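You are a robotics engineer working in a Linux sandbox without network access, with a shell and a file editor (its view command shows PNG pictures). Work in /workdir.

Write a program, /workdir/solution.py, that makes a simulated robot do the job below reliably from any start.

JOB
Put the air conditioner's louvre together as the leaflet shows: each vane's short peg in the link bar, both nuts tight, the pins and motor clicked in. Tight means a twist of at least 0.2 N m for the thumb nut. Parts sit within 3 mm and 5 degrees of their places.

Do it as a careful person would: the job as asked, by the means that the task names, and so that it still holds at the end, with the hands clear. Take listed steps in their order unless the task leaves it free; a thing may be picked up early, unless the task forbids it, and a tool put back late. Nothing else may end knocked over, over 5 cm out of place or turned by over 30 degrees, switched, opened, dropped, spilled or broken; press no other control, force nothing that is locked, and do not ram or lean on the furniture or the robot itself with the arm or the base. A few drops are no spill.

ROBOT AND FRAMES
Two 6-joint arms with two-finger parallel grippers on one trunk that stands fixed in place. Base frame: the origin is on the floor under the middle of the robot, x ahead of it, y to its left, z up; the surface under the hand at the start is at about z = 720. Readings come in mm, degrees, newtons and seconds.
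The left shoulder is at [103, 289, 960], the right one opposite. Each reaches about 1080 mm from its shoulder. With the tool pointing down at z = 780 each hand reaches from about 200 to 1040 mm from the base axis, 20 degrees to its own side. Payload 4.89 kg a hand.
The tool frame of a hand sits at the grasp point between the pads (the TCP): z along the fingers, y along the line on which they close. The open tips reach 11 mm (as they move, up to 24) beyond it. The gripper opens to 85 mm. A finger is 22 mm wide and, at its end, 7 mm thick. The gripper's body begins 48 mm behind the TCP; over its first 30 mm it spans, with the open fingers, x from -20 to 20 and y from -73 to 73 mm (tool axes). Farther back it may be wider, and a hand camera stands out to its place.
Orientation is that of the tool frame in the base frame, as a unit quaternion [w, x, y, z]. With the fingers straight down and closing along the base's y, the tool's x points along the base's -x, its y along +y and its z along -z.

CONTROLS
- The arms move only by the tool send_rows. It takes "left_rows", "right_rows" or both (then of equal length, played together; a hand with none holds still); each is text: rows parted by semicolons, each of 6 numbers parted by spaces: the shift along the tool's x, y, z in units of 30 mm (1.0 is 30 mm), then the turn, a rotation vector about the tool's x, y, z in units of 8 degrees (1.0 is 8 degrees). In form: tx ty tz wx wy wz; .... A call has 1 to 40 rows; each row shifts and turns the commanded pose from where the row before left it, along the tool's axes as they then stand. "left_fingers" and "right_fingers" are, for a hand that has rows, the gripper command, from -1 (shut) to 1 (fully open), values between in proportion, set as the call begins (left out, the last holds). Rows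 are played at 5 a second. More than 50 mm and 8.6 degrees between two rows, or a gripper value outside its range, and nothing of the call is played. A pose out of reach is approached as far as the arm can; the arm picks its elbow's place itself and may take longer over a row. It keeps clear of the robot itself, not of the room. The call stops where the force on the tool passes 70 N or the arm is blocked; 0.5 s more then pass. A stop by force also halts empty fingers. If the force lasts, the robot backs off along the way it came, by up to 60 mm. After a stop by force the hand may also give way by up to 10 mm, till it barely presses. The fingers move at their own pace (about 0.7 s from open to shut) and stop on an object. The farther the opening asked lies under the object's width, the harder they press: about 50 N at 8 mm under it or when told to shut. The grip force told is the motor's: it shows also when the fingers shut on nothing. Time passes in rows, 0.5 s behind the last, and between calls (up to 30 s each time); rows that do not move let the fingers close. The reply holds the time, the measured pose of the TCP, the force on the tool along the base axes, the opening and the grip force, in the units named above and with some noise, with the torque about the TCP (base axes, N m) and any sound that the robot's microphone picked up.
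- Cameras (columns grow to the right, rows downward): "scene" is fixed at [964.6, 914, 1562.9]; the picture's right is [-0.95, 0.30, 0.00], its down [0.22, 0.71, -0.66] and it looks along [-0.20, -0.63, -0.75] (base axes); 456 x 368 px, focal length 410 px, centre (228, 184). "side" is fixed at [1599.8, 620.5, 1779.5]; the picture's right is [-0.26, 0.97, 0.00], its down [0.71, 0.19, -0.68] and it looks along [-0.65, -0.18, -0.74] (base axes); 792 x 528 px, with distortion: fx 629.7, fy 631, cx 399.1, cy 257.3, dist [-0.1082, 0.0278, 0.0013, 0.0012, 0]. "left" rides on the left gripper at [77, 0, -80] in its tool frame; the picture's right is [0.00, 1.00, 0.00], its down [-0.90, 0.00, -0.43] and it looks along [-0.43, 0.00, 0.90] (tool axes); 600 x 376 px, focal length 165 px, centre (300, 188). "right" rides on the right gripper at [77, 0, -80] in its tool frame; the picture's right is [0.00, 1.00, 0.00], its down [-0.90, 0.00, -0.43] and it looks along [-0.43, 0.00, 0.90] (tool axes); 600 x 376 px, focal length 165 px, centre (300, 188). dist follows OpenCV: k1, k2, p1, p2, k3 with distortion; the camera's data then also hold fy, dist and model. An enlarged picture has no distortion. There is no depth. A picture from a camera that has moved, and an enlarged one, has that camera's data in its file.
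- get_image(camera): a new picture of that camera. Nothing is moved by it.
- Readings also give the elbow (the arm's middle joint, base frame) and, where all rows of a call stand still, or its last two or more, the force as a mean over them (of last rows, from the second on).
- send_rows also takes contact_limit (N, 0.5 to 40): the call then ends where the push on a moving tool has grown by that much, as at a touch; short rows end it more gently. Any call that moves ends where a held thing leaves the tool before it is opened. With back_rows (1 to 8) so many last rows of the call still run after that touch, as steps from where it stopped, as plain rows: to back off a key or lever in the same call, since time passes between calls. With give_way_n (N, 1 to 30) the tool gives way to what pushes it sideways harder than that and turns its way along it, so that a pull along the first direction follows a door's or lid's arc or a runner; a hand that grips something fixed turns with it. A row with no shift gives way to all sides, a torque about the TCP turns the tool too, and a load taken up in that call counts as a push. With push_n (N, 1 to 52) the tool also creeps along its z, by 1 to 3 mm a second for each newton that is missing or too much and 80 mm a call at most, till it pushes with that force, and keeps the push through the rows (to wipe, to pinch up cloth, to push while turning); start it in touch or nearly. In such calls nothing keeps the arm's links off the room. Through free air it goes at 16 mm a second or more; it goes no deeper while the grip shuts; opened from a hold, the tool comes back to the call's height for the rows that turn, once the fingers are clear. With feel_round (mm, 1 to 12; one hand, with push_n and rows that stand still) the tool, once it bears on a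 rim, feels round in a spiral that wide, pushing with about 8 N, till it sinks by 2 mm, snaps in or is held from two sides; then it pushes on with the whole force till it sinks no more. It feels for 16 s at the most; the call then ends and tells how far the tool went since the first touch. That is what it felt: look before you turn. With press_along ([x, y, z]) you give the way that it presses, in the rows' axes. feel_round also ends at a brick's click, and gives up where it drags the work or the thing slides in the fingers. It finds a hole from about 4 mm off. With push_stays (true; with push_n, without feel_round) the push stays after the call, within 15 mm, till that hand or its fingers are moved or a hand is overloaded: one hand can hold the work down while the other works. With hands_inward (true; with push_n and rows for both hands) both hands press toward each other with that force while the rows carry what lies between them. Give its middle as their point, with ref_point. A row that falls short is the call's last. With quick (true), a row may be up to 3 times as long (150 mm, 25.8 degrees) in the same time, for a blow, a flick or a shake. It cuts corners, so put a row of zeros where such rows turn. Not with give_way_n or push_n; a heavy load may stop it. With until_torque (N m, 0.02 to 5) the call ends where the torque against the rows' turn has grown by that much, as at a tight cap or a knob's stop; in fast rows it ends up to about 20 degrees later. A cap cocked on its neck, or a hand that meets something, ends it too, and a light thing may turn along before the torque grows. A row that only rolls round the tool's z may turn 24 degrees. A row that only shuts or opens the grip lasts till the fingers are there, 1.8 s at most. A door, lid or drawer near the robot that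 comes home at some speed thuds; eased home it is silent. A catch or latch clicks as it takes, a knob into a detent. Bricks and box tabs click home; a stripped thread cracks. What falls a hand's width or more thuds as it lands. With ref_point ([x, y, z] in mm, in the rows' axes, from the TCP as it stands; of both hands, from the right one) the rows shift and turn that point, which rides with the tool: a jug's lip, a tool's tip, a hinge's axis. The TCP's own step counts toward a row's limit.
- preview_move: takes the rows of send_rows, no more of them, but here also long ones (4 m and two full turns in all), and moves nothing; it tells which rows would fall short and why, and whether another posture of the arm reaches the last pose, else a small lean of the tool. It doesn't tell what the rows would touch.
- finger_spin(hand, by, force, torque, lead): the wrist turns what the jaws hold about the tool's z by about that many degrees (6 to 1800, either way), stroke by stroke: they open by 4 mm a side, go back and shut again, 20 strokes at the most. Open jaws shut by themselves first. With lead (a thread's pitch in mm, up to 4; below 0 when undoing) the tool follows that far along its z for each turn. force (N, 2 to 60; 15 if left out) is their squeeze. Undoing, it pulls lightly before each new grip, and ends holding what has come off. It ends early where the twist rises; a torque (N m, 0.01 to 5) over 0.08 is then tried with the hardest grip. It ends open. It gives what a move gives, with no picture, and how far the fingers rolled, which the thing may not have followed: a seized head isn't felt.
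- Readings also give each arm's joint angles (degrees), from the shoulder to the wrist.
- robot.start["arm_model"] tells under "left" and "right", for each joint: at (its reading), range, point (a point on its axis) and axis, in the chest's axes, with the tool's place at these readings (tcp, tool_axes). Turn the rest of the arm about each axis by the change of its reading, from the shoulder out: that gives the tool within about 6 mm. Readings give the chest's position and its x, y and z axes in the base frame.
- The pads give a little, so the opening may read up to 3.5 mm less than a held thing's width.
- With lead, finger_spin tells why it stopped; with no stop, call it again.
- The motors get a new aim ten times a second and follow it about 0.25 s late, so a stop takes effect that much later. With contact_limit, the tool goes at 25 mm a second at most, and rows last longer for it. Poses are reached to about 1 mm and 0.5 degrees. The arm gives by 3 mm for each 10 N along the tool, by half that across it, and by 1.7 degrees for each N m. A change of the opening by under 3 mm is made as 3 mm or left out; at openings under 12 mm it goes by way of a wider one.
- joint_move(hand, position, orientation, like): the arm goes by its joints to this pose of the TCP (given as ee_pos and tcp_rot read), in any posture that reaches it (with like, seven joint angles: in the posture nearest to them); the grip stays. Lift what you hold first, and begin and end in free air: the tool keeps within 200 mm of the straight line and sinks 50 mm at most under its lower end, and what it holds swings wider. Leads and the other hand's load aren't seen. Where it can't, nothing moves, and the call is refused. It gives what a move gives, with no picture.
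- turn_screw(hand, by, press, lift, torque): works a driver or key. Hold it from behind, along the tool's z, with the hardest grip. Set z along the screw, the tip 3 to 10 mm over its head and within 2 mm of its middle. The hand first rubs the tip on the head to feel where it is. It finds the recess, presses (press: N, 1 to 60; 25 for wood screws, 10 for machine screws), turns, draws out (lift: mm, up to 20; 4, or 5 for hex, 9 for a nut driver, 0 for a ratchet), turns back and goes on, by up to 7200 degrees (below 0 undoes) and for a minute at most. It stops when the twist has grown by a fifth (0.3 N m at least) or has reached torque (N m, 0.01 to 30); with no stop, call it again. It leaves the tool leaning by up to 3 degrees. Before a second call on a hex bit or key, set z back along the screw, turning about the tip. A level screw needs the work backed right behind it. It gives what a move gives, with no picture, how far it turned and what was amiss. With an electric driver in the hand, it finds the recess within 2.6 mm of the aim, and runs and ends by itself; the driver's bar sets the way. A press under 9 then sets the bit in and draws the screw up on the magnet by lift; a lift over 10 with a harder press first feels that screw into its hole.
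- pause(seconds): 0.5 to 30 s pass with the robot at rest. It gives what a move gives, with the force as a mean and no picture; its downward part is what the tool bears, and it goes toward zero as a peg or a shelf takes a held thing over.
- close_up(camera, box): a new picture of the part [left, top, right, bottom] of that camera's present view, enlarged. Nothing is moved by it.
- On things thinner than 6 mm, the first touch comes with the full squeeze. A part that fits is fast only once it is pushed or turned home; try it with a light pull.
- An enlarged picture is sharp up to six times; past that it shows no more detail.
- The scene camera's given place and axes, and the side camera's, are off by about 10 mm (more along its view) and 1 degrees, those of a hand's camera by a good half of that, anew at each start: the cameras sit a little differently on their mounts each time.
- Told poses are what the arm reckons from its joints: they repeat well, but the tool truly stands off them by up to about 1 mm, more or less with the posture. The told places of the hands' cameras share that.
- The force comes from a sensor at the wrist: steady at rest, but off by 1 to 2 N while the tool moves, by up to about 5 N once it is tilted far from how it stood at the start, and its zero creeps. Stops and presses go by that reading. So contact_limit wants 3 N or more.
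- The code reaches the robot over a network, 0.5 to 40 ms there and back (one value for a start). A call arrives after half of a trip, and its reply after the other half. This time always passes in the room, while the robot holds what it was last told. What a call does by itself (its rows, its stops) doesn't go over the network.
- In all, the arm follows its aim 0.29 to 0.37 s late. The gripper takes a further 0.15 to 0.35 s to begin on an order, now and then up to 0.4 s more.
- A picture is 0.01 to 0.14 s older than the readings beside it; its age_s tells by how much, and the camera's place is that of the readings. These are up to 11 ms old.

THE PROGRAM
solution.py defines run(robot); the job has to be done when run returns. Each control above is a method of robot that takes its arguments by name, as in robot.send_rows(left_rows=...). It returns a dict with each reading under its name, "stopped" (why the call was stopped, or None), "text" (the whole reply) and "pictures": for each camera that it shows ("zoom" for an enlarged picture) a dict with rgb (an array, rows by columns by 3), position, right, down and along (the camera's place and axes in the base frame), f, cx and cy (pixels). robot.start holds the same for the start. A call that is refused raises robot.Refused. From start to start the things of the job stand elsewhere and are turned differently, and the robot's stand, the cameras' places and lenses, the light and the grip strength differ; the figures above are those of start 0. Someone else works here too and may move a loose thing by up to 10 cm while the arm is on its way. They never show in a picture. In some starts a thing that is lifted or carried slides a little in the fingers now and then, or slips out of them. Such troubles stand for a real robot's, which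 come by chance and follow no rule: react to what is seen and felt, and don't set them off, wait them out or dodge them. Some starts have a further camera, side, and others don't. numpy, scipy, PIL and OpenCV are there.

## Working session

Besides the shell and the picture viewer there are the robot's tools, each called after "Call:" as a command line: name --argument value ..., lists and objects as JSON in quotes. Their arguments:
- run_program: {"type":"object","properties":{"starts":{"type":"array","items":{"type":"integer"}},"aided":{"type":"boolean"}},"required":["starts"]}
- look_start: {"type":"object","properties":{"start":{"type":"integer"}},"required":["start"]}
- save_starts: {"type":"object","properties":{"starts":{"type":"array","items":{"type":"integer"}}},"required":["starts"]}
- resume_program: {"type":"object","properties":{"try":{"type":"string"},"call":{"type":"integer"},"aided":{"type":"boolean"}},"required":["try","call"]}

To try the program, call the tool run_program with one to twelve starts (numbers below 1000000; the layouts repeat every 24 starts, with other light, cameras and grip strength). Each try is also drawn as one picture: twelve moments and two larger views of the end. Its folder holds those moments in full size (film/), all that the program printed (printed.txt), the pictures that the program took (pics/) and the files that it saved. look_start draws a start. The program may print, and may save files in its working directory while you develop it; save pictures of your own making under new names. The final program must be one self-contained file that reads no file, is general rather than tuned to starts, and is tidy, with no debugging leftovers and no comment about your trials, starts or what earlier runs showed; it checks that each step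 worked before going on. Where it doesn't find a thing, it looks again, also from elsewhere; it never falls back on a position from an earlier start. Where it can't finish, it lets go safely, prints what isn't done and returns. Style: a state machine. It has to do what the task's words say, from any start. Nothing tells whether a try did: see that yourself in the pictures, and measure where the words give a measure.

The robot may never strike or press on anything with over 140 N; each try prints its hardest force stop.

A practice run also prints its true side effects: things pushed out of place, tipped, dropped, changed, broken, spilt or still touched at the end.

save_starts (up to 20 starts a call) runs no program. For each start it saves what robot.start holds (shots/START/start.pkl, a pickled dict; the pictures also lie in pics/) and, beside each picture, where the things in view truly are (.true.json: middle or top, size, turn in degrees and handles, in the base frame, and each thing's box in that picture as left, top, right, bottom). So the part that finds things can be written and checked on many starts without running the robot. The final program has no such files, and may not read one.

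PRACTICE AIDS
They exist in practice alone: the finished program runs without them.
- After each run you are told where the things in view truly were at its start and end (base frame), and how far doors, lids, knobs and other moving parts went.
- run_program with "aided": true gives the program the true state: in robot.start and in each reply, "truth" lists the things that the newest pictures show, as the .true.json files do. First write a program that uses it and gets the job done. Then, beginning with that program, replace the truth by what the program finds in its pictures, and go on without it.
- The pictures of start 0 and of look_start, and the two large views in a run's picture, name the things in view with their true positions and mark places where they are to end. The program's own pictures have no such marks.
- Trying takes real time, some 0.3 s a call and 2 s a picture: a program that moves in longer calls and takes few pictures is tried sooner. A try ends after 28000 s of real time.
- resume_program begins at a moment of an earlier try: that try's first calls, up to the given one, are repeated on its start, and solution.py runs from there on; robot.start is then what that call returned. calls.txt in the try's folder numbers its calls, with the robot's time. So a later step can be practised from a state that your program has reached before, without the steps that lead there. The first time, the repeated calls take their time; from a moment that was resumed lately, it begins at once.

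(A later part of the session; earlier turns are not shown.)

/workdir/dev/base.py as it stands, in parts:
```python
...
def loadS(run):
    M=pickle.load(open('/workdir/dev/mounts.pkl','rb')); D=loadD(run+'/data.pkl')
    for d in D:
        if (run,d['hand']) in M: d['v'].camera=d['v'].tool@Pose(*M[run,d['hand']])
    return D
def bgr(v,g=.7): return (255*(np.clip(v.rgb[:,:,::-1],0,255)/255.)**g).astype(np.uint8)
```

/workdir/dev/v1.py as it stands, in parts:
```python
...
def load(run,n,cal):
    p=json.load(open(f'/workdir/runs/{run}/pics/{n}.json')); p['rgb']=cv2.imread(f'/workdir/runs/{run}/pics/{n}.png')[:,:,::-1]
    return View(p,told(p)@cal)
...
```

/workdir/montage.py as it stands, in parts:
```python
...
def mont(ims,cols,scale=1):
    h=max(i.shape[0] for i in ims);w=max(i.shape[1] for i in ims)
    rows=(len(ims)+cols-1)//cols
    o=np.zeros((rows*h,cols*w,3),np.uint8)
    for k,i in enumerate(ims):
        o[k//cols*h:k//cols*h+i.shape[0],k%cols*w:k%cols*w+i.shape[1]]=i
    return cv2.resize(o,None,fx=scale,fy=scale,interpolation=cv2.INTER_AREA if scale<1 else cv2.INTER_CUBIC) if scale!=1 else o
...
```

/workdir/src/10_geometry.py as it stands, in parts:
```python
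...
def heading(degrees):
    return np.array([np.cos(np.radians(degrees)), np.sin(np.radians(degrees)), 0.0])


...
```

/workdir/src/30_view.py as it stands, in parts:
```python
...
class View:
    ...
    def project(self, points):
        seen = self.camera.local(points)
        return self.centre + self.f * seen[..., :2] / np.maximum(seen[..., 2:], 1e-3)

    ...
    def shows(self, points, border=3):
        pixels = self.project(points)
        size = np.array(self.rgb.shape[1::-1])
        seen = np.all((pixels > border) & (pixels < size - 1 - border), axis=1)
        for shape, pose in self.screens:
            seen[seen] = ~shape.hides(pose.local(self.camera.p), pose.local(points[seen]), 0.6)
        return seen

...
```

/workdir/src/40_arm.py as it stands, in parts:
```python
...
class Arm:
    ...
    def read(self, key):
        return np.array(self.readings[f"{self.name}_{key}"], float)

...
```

View /workdir/v/a.png

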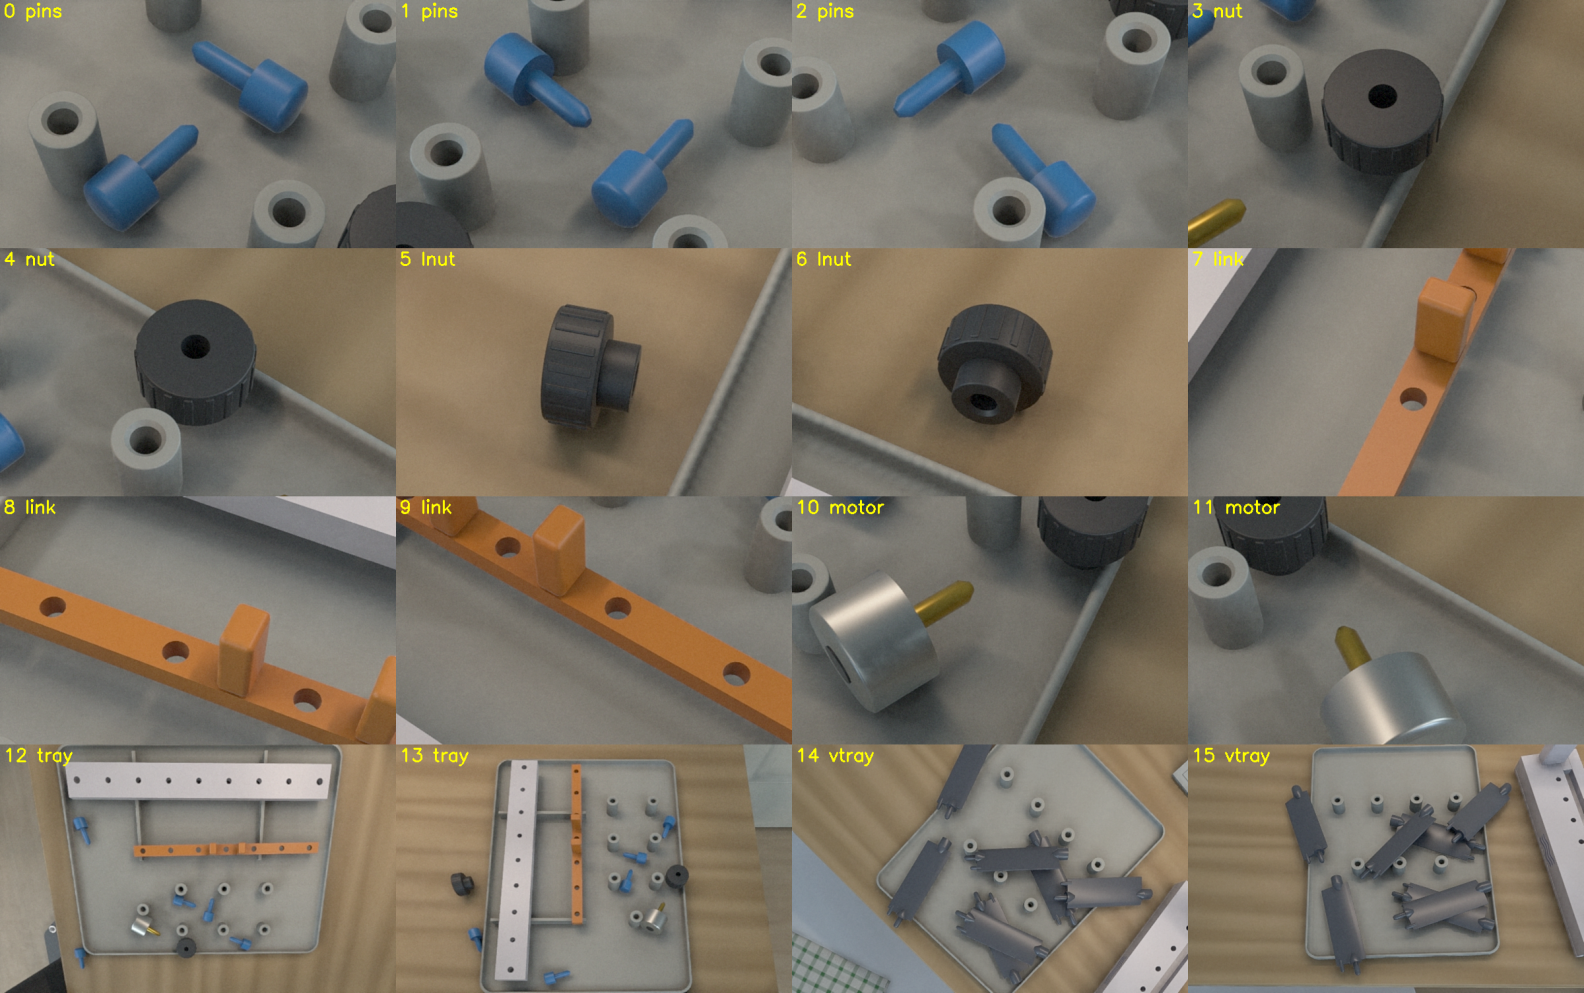

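View /workdir/v/b.png

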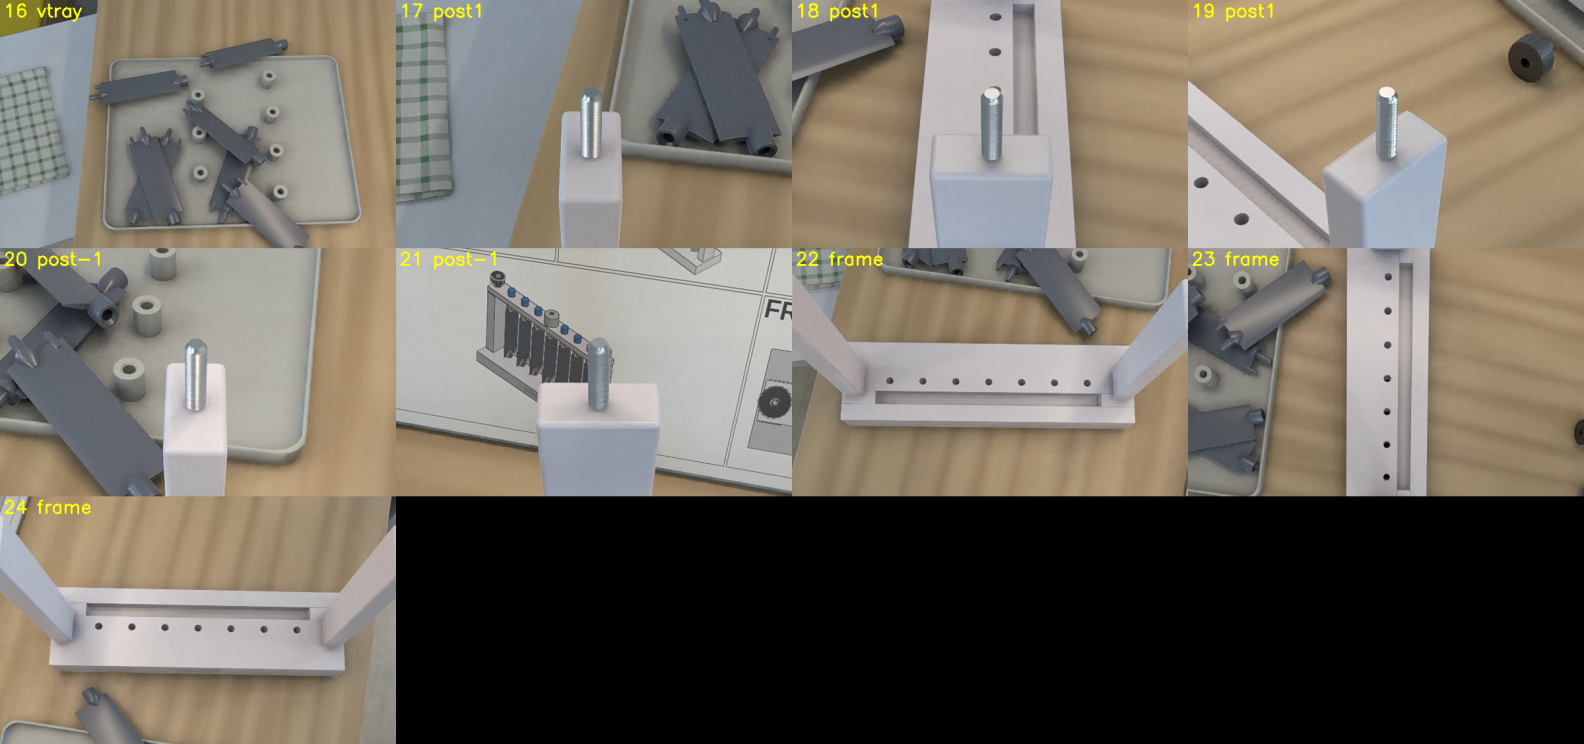

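```bash
cd /workdir && cat dev/d1.py dev/d2.py dev/v2.py | head -150
```

```text
exec(open('/workdir/dev/base.py').read())
D=loadD('/workdir/runs/009_start0/data.pkl'); V=[d['v'] for d in D]
def P(i,x,y):
    j=i%12; return V[i],(x-600*(j%3),y-376*(j//3))
out=[]
# pin
def make(p):
    s=Shape()
    s.lathe([(-p['L'],p['tr']),(-p['L']+p['tc'],p['r']),(0,p['r'])],1.03); s.lathe([(0,p['R']),(p['H']-p['c'],p['R'])],1.03)
    s.lathe([(p['H']-p['c'],p['R']),(p['H']-.3*p['c'],p['R']-.3*p['c'])],5)
    s.ring([0,0,0],p['R'],-1); s.ring([0,0,-p['L']],p['tr'],-1,8); s.ring([0,0,p['H']-.3*p['c']],p['R']-.3*p['c'],1)
    return dict(p=s)
tipA=tri(P(0,294,70),P(1,890,187),P(2,1360,170)); hA=tri(P(0,440,162),P(1,760,85),P(2,1500,62))
tipA=tri(P(0,294,70),P(1,1045,187),P(2,1510,193)); hA=tri(P(0,440,162),P(1,933,310),P(2,1632,325))
tipB=tri(P(0,295,195),P(1,890,187),P(2,1360,170)); hB=tri(P(0,160,308),P(1,762,85),P(2,1497,65))
print(tipA,hA,tipB,hB)
poses={k:Pose(t+unit(h-t)*19,axes_from(h-t,EZ)) for k,t,h in(('p#a',tipA,hA),('p#b',tipB,hB))}
par=dict(L=19,tr=1,tc=2.5,r=2.5,R=7,H=12,c=1.5)
par,ims=dimfit(make,par,['L','tr','r','R','H','tc'],poses,[(V[i],['p#a','p#b']) for i in(0,1,2)],[2,1.5,1,1,.7,.7,.5,.5,.5,.3,.3]); out+=ims[:2]
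# motor
tip=tri(P(10,872,1268),P(11,1436,1329)); h=tri(P(10,672,1382),P(11,1545,1510)); print(tip,h)
poses=dict(p=Pose(tip+unit(h-tip)*19,axes_from(h-tip,EZ)))
par=dict(L=19,tr=1,tc=2.5,r=2.5,R=14,H=19,c=1.)
par,ims=dimfit(make,par,['L','tr','r','R','H'],poses,[(V[i],['p']) for i in(10,11)],[2,1.5,1,1,.7,.7,.5,.5,.5,.3,.3]); out+=ims
# nut
def make(p):
    s=Shape()
    s.lathe([(0,p['r']),(p['h'],p['r'])],1.03); s.lathe([(p['h'],p['R']),(p['H'],p['R'])],1.03)
    s.ring([0,0,0],p['r'],-1); s.ring([0,0,p['h']],p['Rr'],-1); s.ring([0,0,p['H']],p['Rr'],1); s.ring([0,0,p['H']],p['b'],1,12,True); s.ring([0,0,0],p['bb'],-1,12,True)
    return dict(n=s)
top=tri(P(3,295,521),P(4,896,525)); b=tri(P(5,1564,573),P(6,289,986)); t=tri(P(5,1425,553),P(6,320,885)); print(top,b,t)
poses={'n#u':Pose(top-EZ*20),'n#l':Pose(b,axes_from((t-b)*[1,1,0],EZ))}
par=dict(r=7,h=8,R=13.2,Rr=13,H=20,b=3.1,bb=3.1)
par,ims=dimfit(make,par,list(par),poses,[(V[3],['n#u']),(V[4],['n#u']),(V[5],['n#l']),(V[6],['n#l'])],[2,1.5,1,1,.7,.7,.5,.5,.5,.3,.3]); out+=ims[1:]
# sockets
def make(p):
    s=Shape(); s.lathe([(-p['h'],p['R']),(0,p['R'])],2.03); s.ring([0,0,0],p['R'],1); s.ring([0,0,-p['h']],p['R'],-1); s.ring([0,0,-p['d']],p['b'],1,12,True)
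    return dict(s=s)
a=tri(P(0,95,183),P(1,845,-10),P(2,1529,316)); b=tri(P(0,437,320),P(1,676,231),P(2,1723,59)); print(a,b)
poses={'s#a':Pose(a),'s#b':Pose(b)}
par=dict(h=22,R=7,b=3.2,d=1)
par,ims=dimfit(make,par,list(par),poses,[(V[i],['s#a','s#b']) for i in(0,1,2)],[2,1.5,1,1,.7,.7,.5,.5,.5,.3,.3],slack=[5,5,5,1e-4,1e-4,1e-4]); out+=ims[:1]
cv2.imwrite('/workdir/v/a.png',mont(out,3,.7))
exec(open('/workdir/dev/d1.py').read().split('tipA=')[0])
tipA=tri(P(0,294,70),P(1,1045,187),P(2,1360,170)); hA=tri(P(0,440,162),P(1,933,310),P(2,1497,65))
tipB=tri(P(0,295,195),P(1,890,187),P(2,1510,193)); hB=tri(P(0,160,308),P(1,762,85),P(2,1632,325))
poses={k:Pose(t+unit(h-t)*19,axes_from(h-t,EZ)) for k,t,h in(('p#a',tipA,hA),('p#b',tipB,hB))}
par=dict(L=19,tr=1,tc=2.5,r=2.5,R=7,H=12,c=1.5)
par,ims=dimfit(make,par,['L','tr','r','R','H','tc'],poses,[(V[i],['p#a','p#b']) for i in(0,1,2)],[2,1.5,1,1,.7,.7,.5,.5,.5,.3,.3]); out+=ims[:1]
# link
def make(p):
    s=Shape(); s.block([-113,-p['w'],-p['t']],[113,p['w'],0],2.03)
    for x in range(-3,4): s.ring([34*x,0,0],p['b'],1,16,True)
    for g in(-1,1): s.block([g*p['x']-p['lx'],-p['ly'],0],[g*p['x']+p['lx'],p['ly'],p['h']],1.53,False)
    return dict(l=s)
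poses=dict(l=Pose([540,-49,742],turn(EZ,-44)))
par=dict(w=6,t=6,b=3.3,x=17,lx=4,ly=6,h=18)
par,ims=dimfit(make,par,list(par),poses,[(V[i],['l']) for i in(7,8,9)],[3,2,1.5,1,1,.7,.7,.5,.5,.5,.3,.3],perview=8); out+=ims[:2]
# frame
def make(p):
    s=Shape(); s.block([-150,-42,-p['B']],[150,42,0],6.03,False)
    for x in range(-3,4): s.ring([34*x,0,0],p['b'],1,16,True)
    for y,g in((p['y0'],1),(p['y1'],-1)):
        s.line([-p['cx'],y,0],[p['cx'],y,0],EZ,g*EY,6.03,g*EY)
    s.line([-p['cx'],p['y0'],-p['d']],[p['cx'],p['y0'],-p['d']],EY+EZ*.0,EY,6.03) if 0 else None
    for g in(-1,1):
        s.line([g*p['cx'],p['y0'],0],[g*p['cx'],p['y1'],0],EZ,EZ,2.03,-g*EX)
        s.block([g*p['X']-p['px'],-p['py'],0],[g*p['X']+p['px'],p['py'],p['H']],3.03,False)
        s.lathe([(p['H'],p['sr']),(p['S']-p['sc'],p['sr']),(p['S'],p['st'])],1.03,(g*p['X'],0)); s.ring([g*p['X'],0,p['S']],p['st'],1,12)
    return dict(f=s)
poses=dict(f=Pose([768,241,744],turn(EZ,145)))
par=dict(B=24,b=3.7,y0=11,y1=25,d=8,cx=116,X=137,px=8,py=17,H=123,sr=3,S=146,sc=1.2,st=2)
par,ims=dimfit(make,par,[k for k in par if k not in('d','sc','B')],poses,[(V[i],['f']) for i in range(17,25)],[3,2,1.5,1,1,.7,.7,.5,.5,.5,.3,.3],perview=4); out+=[ims[i] for i in(0,1,2,4,5,6)]
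cv2.imwrite('/workdir/v/a.png',mont(out,3,.7))
# trays
for name,pts in dict(
 corner=[((12,95,0),),],).items(): pass
T=Pose([0,0,0],turn(EZ,-45))
def lev(i,x,y,z):
    v,px=P(i,x,y); return T.local(v.on_level(px,z))
print('ptray sockets',[lev(12,x,y,744.5)[:2] for x,y in((274,218),(339,218),(404,217),(217,249),(276,281),(338,280),(400,280))])
print('rim',[lev(12,x,y,731)[:2] for x,y in((100,100),(122,290),(300,317),(440,314),(484,280),(505,100))],[lev(13,x,y,731)[:2] for x,y in((742,200),(900,25),(1035,200))])
print('rests',[lev(12,x,y,736)[:2] for x,y in((211,174),(203,10),(394,175),(402,10))])
for a,b in(((14,1526,45),(15,227,461)),((14,1572,92),(15,287,460)),((14,1618,137),(15,346,459)),((14,1663,182),(15,406,457)),((14,1470,153),(15,257,557)),((14,1516,198),(15,321,555)),((14,1562,242),(15,384,553))):
    print('vsock',T.local(tri(P(*a),P(*b))))
print('vrim',[lev(15,x,y,731)[:2] for x,y in((187,420),(180,660),(330,379),(330,694),(440,420),(468,660))])
exec(open('/workdir/dev/base.py').read())
D=pickle.load(open('/workdir/runs/008_start0/vane0.pkl','rb'))
CAM=Pose([76.7,0,-79.7],Rotation.from_rotvec([-19.95,-19.95,88.38],degrees=True).as_matrix())
cal=dict(left=Pose().nudged(np.r_[-0.27,4.78,2.54,np.radians([0.25,0.41,-0.18])]),right=Pose().nudged(np.r_[-0.69,0.41,6.46,np.radians([-0.25,0.67,0.33])]))
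def make(p):
    s=Shape()
    s.lathe([(-p['pl'],p['pt']),(-p['pl']+p['pc'],p['pr']),(0,p['pr'])],1.53)
    s.lathe([(0,p['hr']),(p['h1'],p['hr']),(p['h2'],p['hc'])],1.53)
    s.ring([0,0,0],p['hr'],-1)
    s.ring([0,0,-p['pl']],p['pt'],-1,8)
    s.lathe([(p['t2'],p['tc']),(p['t1'],p['tr']),(p['top'],p['tr'])],1.53)
    s.ring([0,0,p['top']],p['tr'],1); s.ring([0,0,p['top']],p['bore'],1,12,hole=False) if 0 else None
    at=(p['sx'],p['sy'])
    s.lathe([(-p['sl'],p['st']),(-p['sl']+p['sc'],p['sr']),(p['b0'],p['sr'])],1.53,at)
    s.ring([*at,-p['sl']],p['st'],-1,8)
    A=np.array([p['ax'],p['ay'],0]);B=np.array([p['bx'],p['by'],0])
    for P,g in((A,1),(B,-1)):
        s.line(P+EZ*p['b0'],P+EZ*p['b1'],EX,-EX,4.03)
        for z in(p['b0'],p['b1']):
            s.line(P+EZ*z,P+EZ*z+[-1.0*np.sign(P[0])*0,-g*(2 if g>0 and z<50 else 8),0],EX,-EX,1.53)
    s.solid([-1,-14,3],[1,20,108])
    return dict(v=s)
par=dict(pl=14,pt=1.7,pc=2.3,pr=3,hr=7,h1=2,h2=11,hc=2,t2=104,tc=2,t1=113,tr=7,top=124,bore=3,sx=0,sy=18,sl=9,st=1.2,sc=1.5,sr=2,b0=1,b1=113,ax=0,ay=22,bx=0,by=-16.5)
obs=[]
for d in D:
    t=Pose(*d['pose']['left']).inverse()@told(d['pic']); obs.append((View(d['pic'],t@cal[d['h']]),d['h'],t,['v']))
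# hand-picked start
from scipy.optimize import least_squares
pts=[(0,[0,0,-14],(281,32)),(0,[0,18,-9],(345,67)),(1,[0,0,124],(277,216)),(3,[0,0,124],(32,174)),(3,[0,0,-14],(556,144)),(3,[0,18,-9],(535,168)),(5,[0,18,-9],(235,196)),(5,[0,0,-14],(321,180))]
P0=Pose([55,-3,16],axes_from(-EX,EY))
r=least_squares(lambda x:np.concatenate([obs[i][0].project(P0.nudged(x)(X))-uv for i,X,uv in pts]),np.zeros(6)); print(r.fun)
poses=dict(v=P0.nudged(r.x))
par=joint_fit(make,par,['ax','bx','ay','by','b0','b1','top','pl','sl'],poses,obs,cal,[3,3,2,2,2,1.5,1.5,1,1,1],fitcal=False,perview=4)
par=joint_fit(make,par,[k for k in par if k not in('bore','sx')],poses,obs,cal,[2,1.5,1,1,1,1,.7,.7,.7,.5,.5,.5,.5],fitcal=False,perview=4)
S=make(par)
cv2.imwrite('/workdir/v/a.png',mont([draw(obs[i][0],[(S['v'],poses['v'])],1.5) for i in (0,1,3,4,5,7)],2))
```

```bash
cd /workdir && cat > /tmp/a.py <<'E'
exec(open('/workdir/dev/base.py').read())
ims=[]
for n in (24,27,29,32):
    D=loadS(f'/workdir/runs/010_start{n}')
    ims+=[bgr(d['v'],1) for d in D if d['tag']=='s'][:5]
cv2.imwrite('v/a.png',mont(ims,5,0.6))
E
python3 /tmp/a.py
```

```text
(no output)
```

View /workdir/v/a.png

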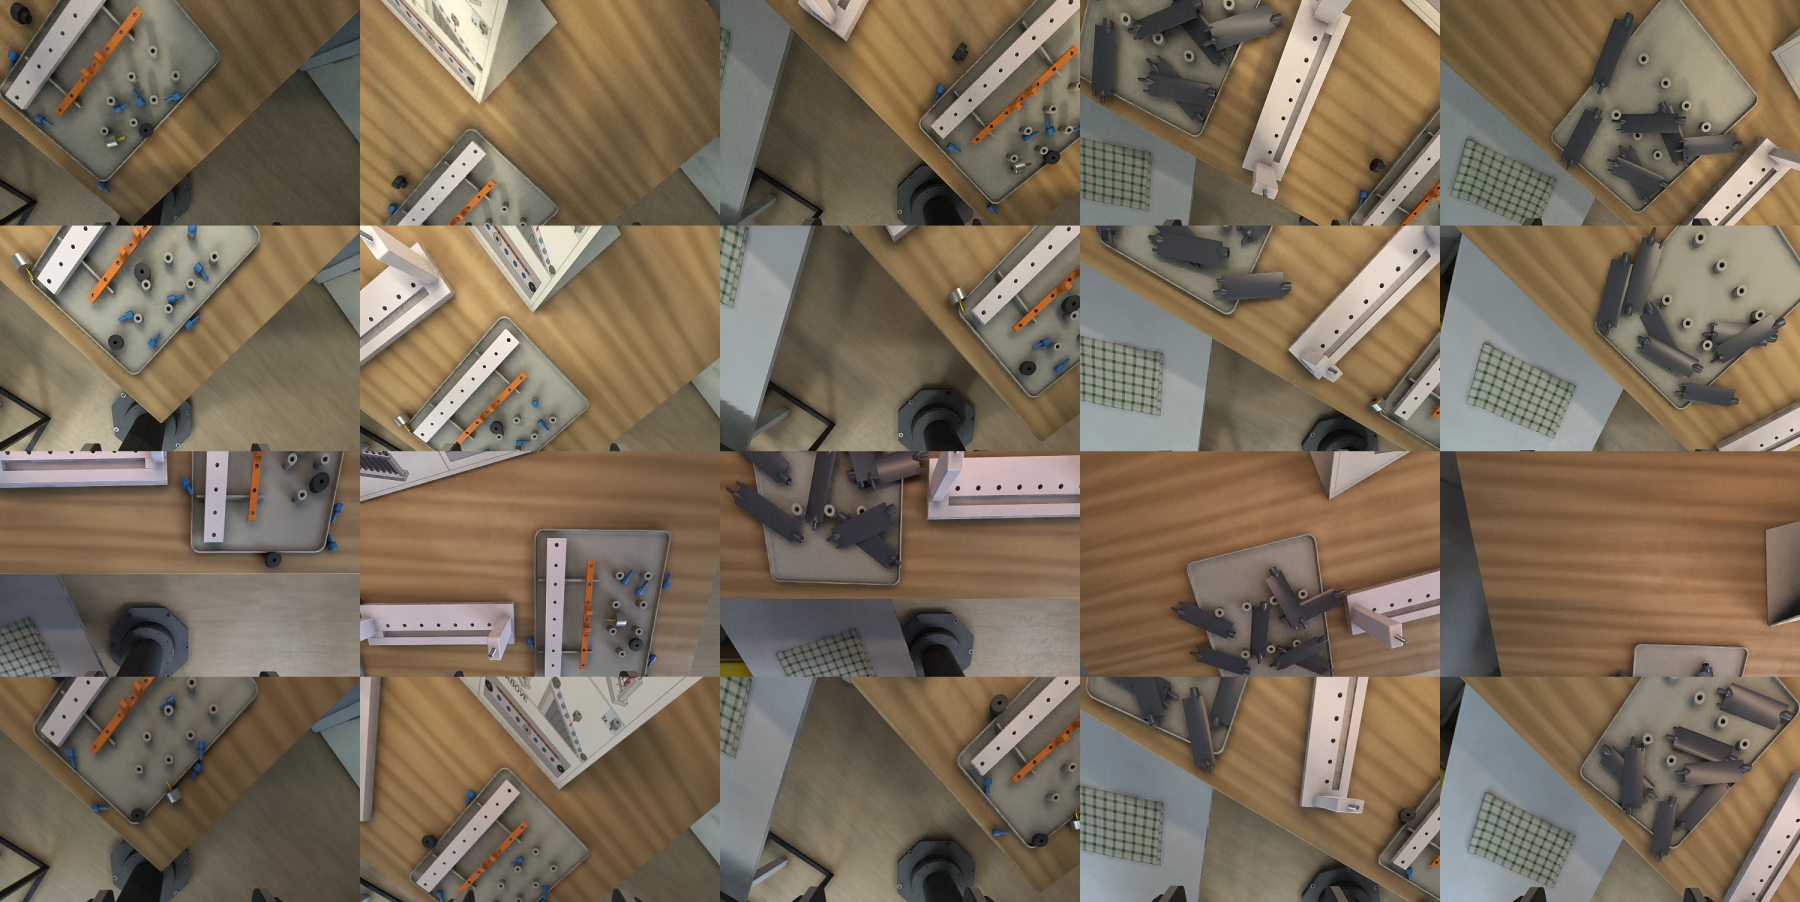

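```bash
cd /workdir && cat > dev/truth.py <<'E'
import json,glob
def things(n):
    best=[]
    for f in glob.glob(f'/workdir/shots/{n%24}/pics/*.true.json'):
        t=json.load(open(f))['things']
        if len(t)>len(best): best=t
    return best
E
cat > /tmp/a.py <<'E'
exec(open('/workdir/dev/base.py').read()); exec(open('/workdir/dev/truth.py').read())
import collections
S=collections.defaultdict(list)
for n in range(24,36):
    D=loadS(f'/workdir/runs/010_start{n}'); T=things(n)
    for d in D:
        v=d['v']; im=cv2.GaussianBlur(v.rgb,(0,0),1.5); med=np.median(im.mean(2))
        for t in T:
            c=np.array(t['centre']); 
            if t['name']=='louvre frame': c=c*[1,1,0]+[0,0,744]+heading(t['yaw']-90)*20
            if t['name'] in('top rail','link bar'): c=c*[1,1,0]+[0,0,744]+heading(t['yaw'])*51
            if v.shows(c[None],10)[0]:
                u=v.project(c).astype(int); r,g,b=im[u[1],u[0]]
                S[t['name']].append([(r-b)/(r+b+20),(r-g)/(r+g+20),(r+g+b)/3,(r+g+b)/3/med])
        t=T[0]
        for nm,c in (('wood',np.array(t['centre'])*[1,1,0]+[0,0,720]+heading(t['yaw']+90)*75),('wood',np.array(t['centre'])*[1,1,0]+[0,0,720]+heading(t['yaw']-90)*75)):
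            if v.shows(c[None],10)[0]:
                u=v.project(c).astype(int); r,g,b=im[u[1],u[0]]
                S[nm].append([(r-b)/(r+b+20),(r-g)/(r+g+20),(r+g+b)/3,(r+g+b)/3/med])
        t=[t for t in T if t['name']=='top rail'][0]; l=[t for t in T if t['name']=='link bar'][0]
        c=(np.array(t['centre'])*.4+np.array(l['centre'])*.6)*[1,1,0]+[0,0,724]
        if v.shows(c[None],10)[0]:
                u=v.project(c).astype(int); r,g,b=im[u[1],u[0]]
                S['tray'].append([(r-b)/(r+b+20),(r-g)/(r+g+20),(r+g+b)/3,(r+g+b)/3/med])
for k,a in S.items():
    print(k,len(a)); print(np.percentile(a,[2,15,50,85,98],axis=0).T)
E
python3 /tmp/a.py
```

```text
link bar 31
[[  0.52   0.54   0.58   0.61   0.67]
 [  0.25   0.26   0.28   0.29   0.31]
 [ 75.6   86.51 100.81 111.26 124.73]
 [  0.91   0.96   1.07   1.23   1.35]]
top rail 32
[[ -0.01   0.02   0.05   0.08   0.09]
 [  0.     0.02   0.03   0.05   0.06]
 [133.28 157.21 174.42 188.2  211.34]
 [  1.64   1.74   1.86   2.07   2.24]]
thumb nut 52
[[-0.08 -0.04 -0.    0.05  0.09]
 [-0.05 -0.03 -0.01  0.02  0.03]
 [10.67 23.93 34.43 44.33 55.11]
 [ 0.13  0.26  0.36  0.45  0.57]]
pivot pin 102
[[-0.44 -0.41 -0.35 -0.26 -0.19]
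 [-0.3  -0.26 -0.2  -0.15 -0.11]
 [41.01 54.31 65.87 78.39 97.66]
 [ 0.45  0.61  0.72  0.86  0.94]]
tray 43
[[  0.02   0.05   0.07   0.1    0.11]
 [ -0.01   0.01   0.02   0.04   0.05]
 [ 75.4   88.82  98.4  112.52 142.41]
 [  0.84   0.96   1.05   1.16   1.29]]
louvre frame 25
[[  0.01   0.03   0.05   0.07   0.08]
 [  0.01   0.02   0.04   0.04   0.05]
 [153.02 163.82 187.59 211.08 217.93]
 [  1.63   1.7    1.73   1.92   2.16]]
louvre vane 299
[[ -0.11  -0.07  -0.03   0.04   0.09]
 [ -0.05  -0.03  -0.01   0.03   0.06]
 [ 43.95  51.61  60.15  80.59 115.44]
 [  0.47   0.52   0.58   0.79   1.15]]
wood 62
[[  0.23   0.26   0.28   0.3    0.32]
 [  0.08   0.1    0.11   0.13   0.14]
 [ 87.57  95.21 106.54 120.85 133.48]
 [  0.92   0.97   1.06   1.11   1.21]]
```

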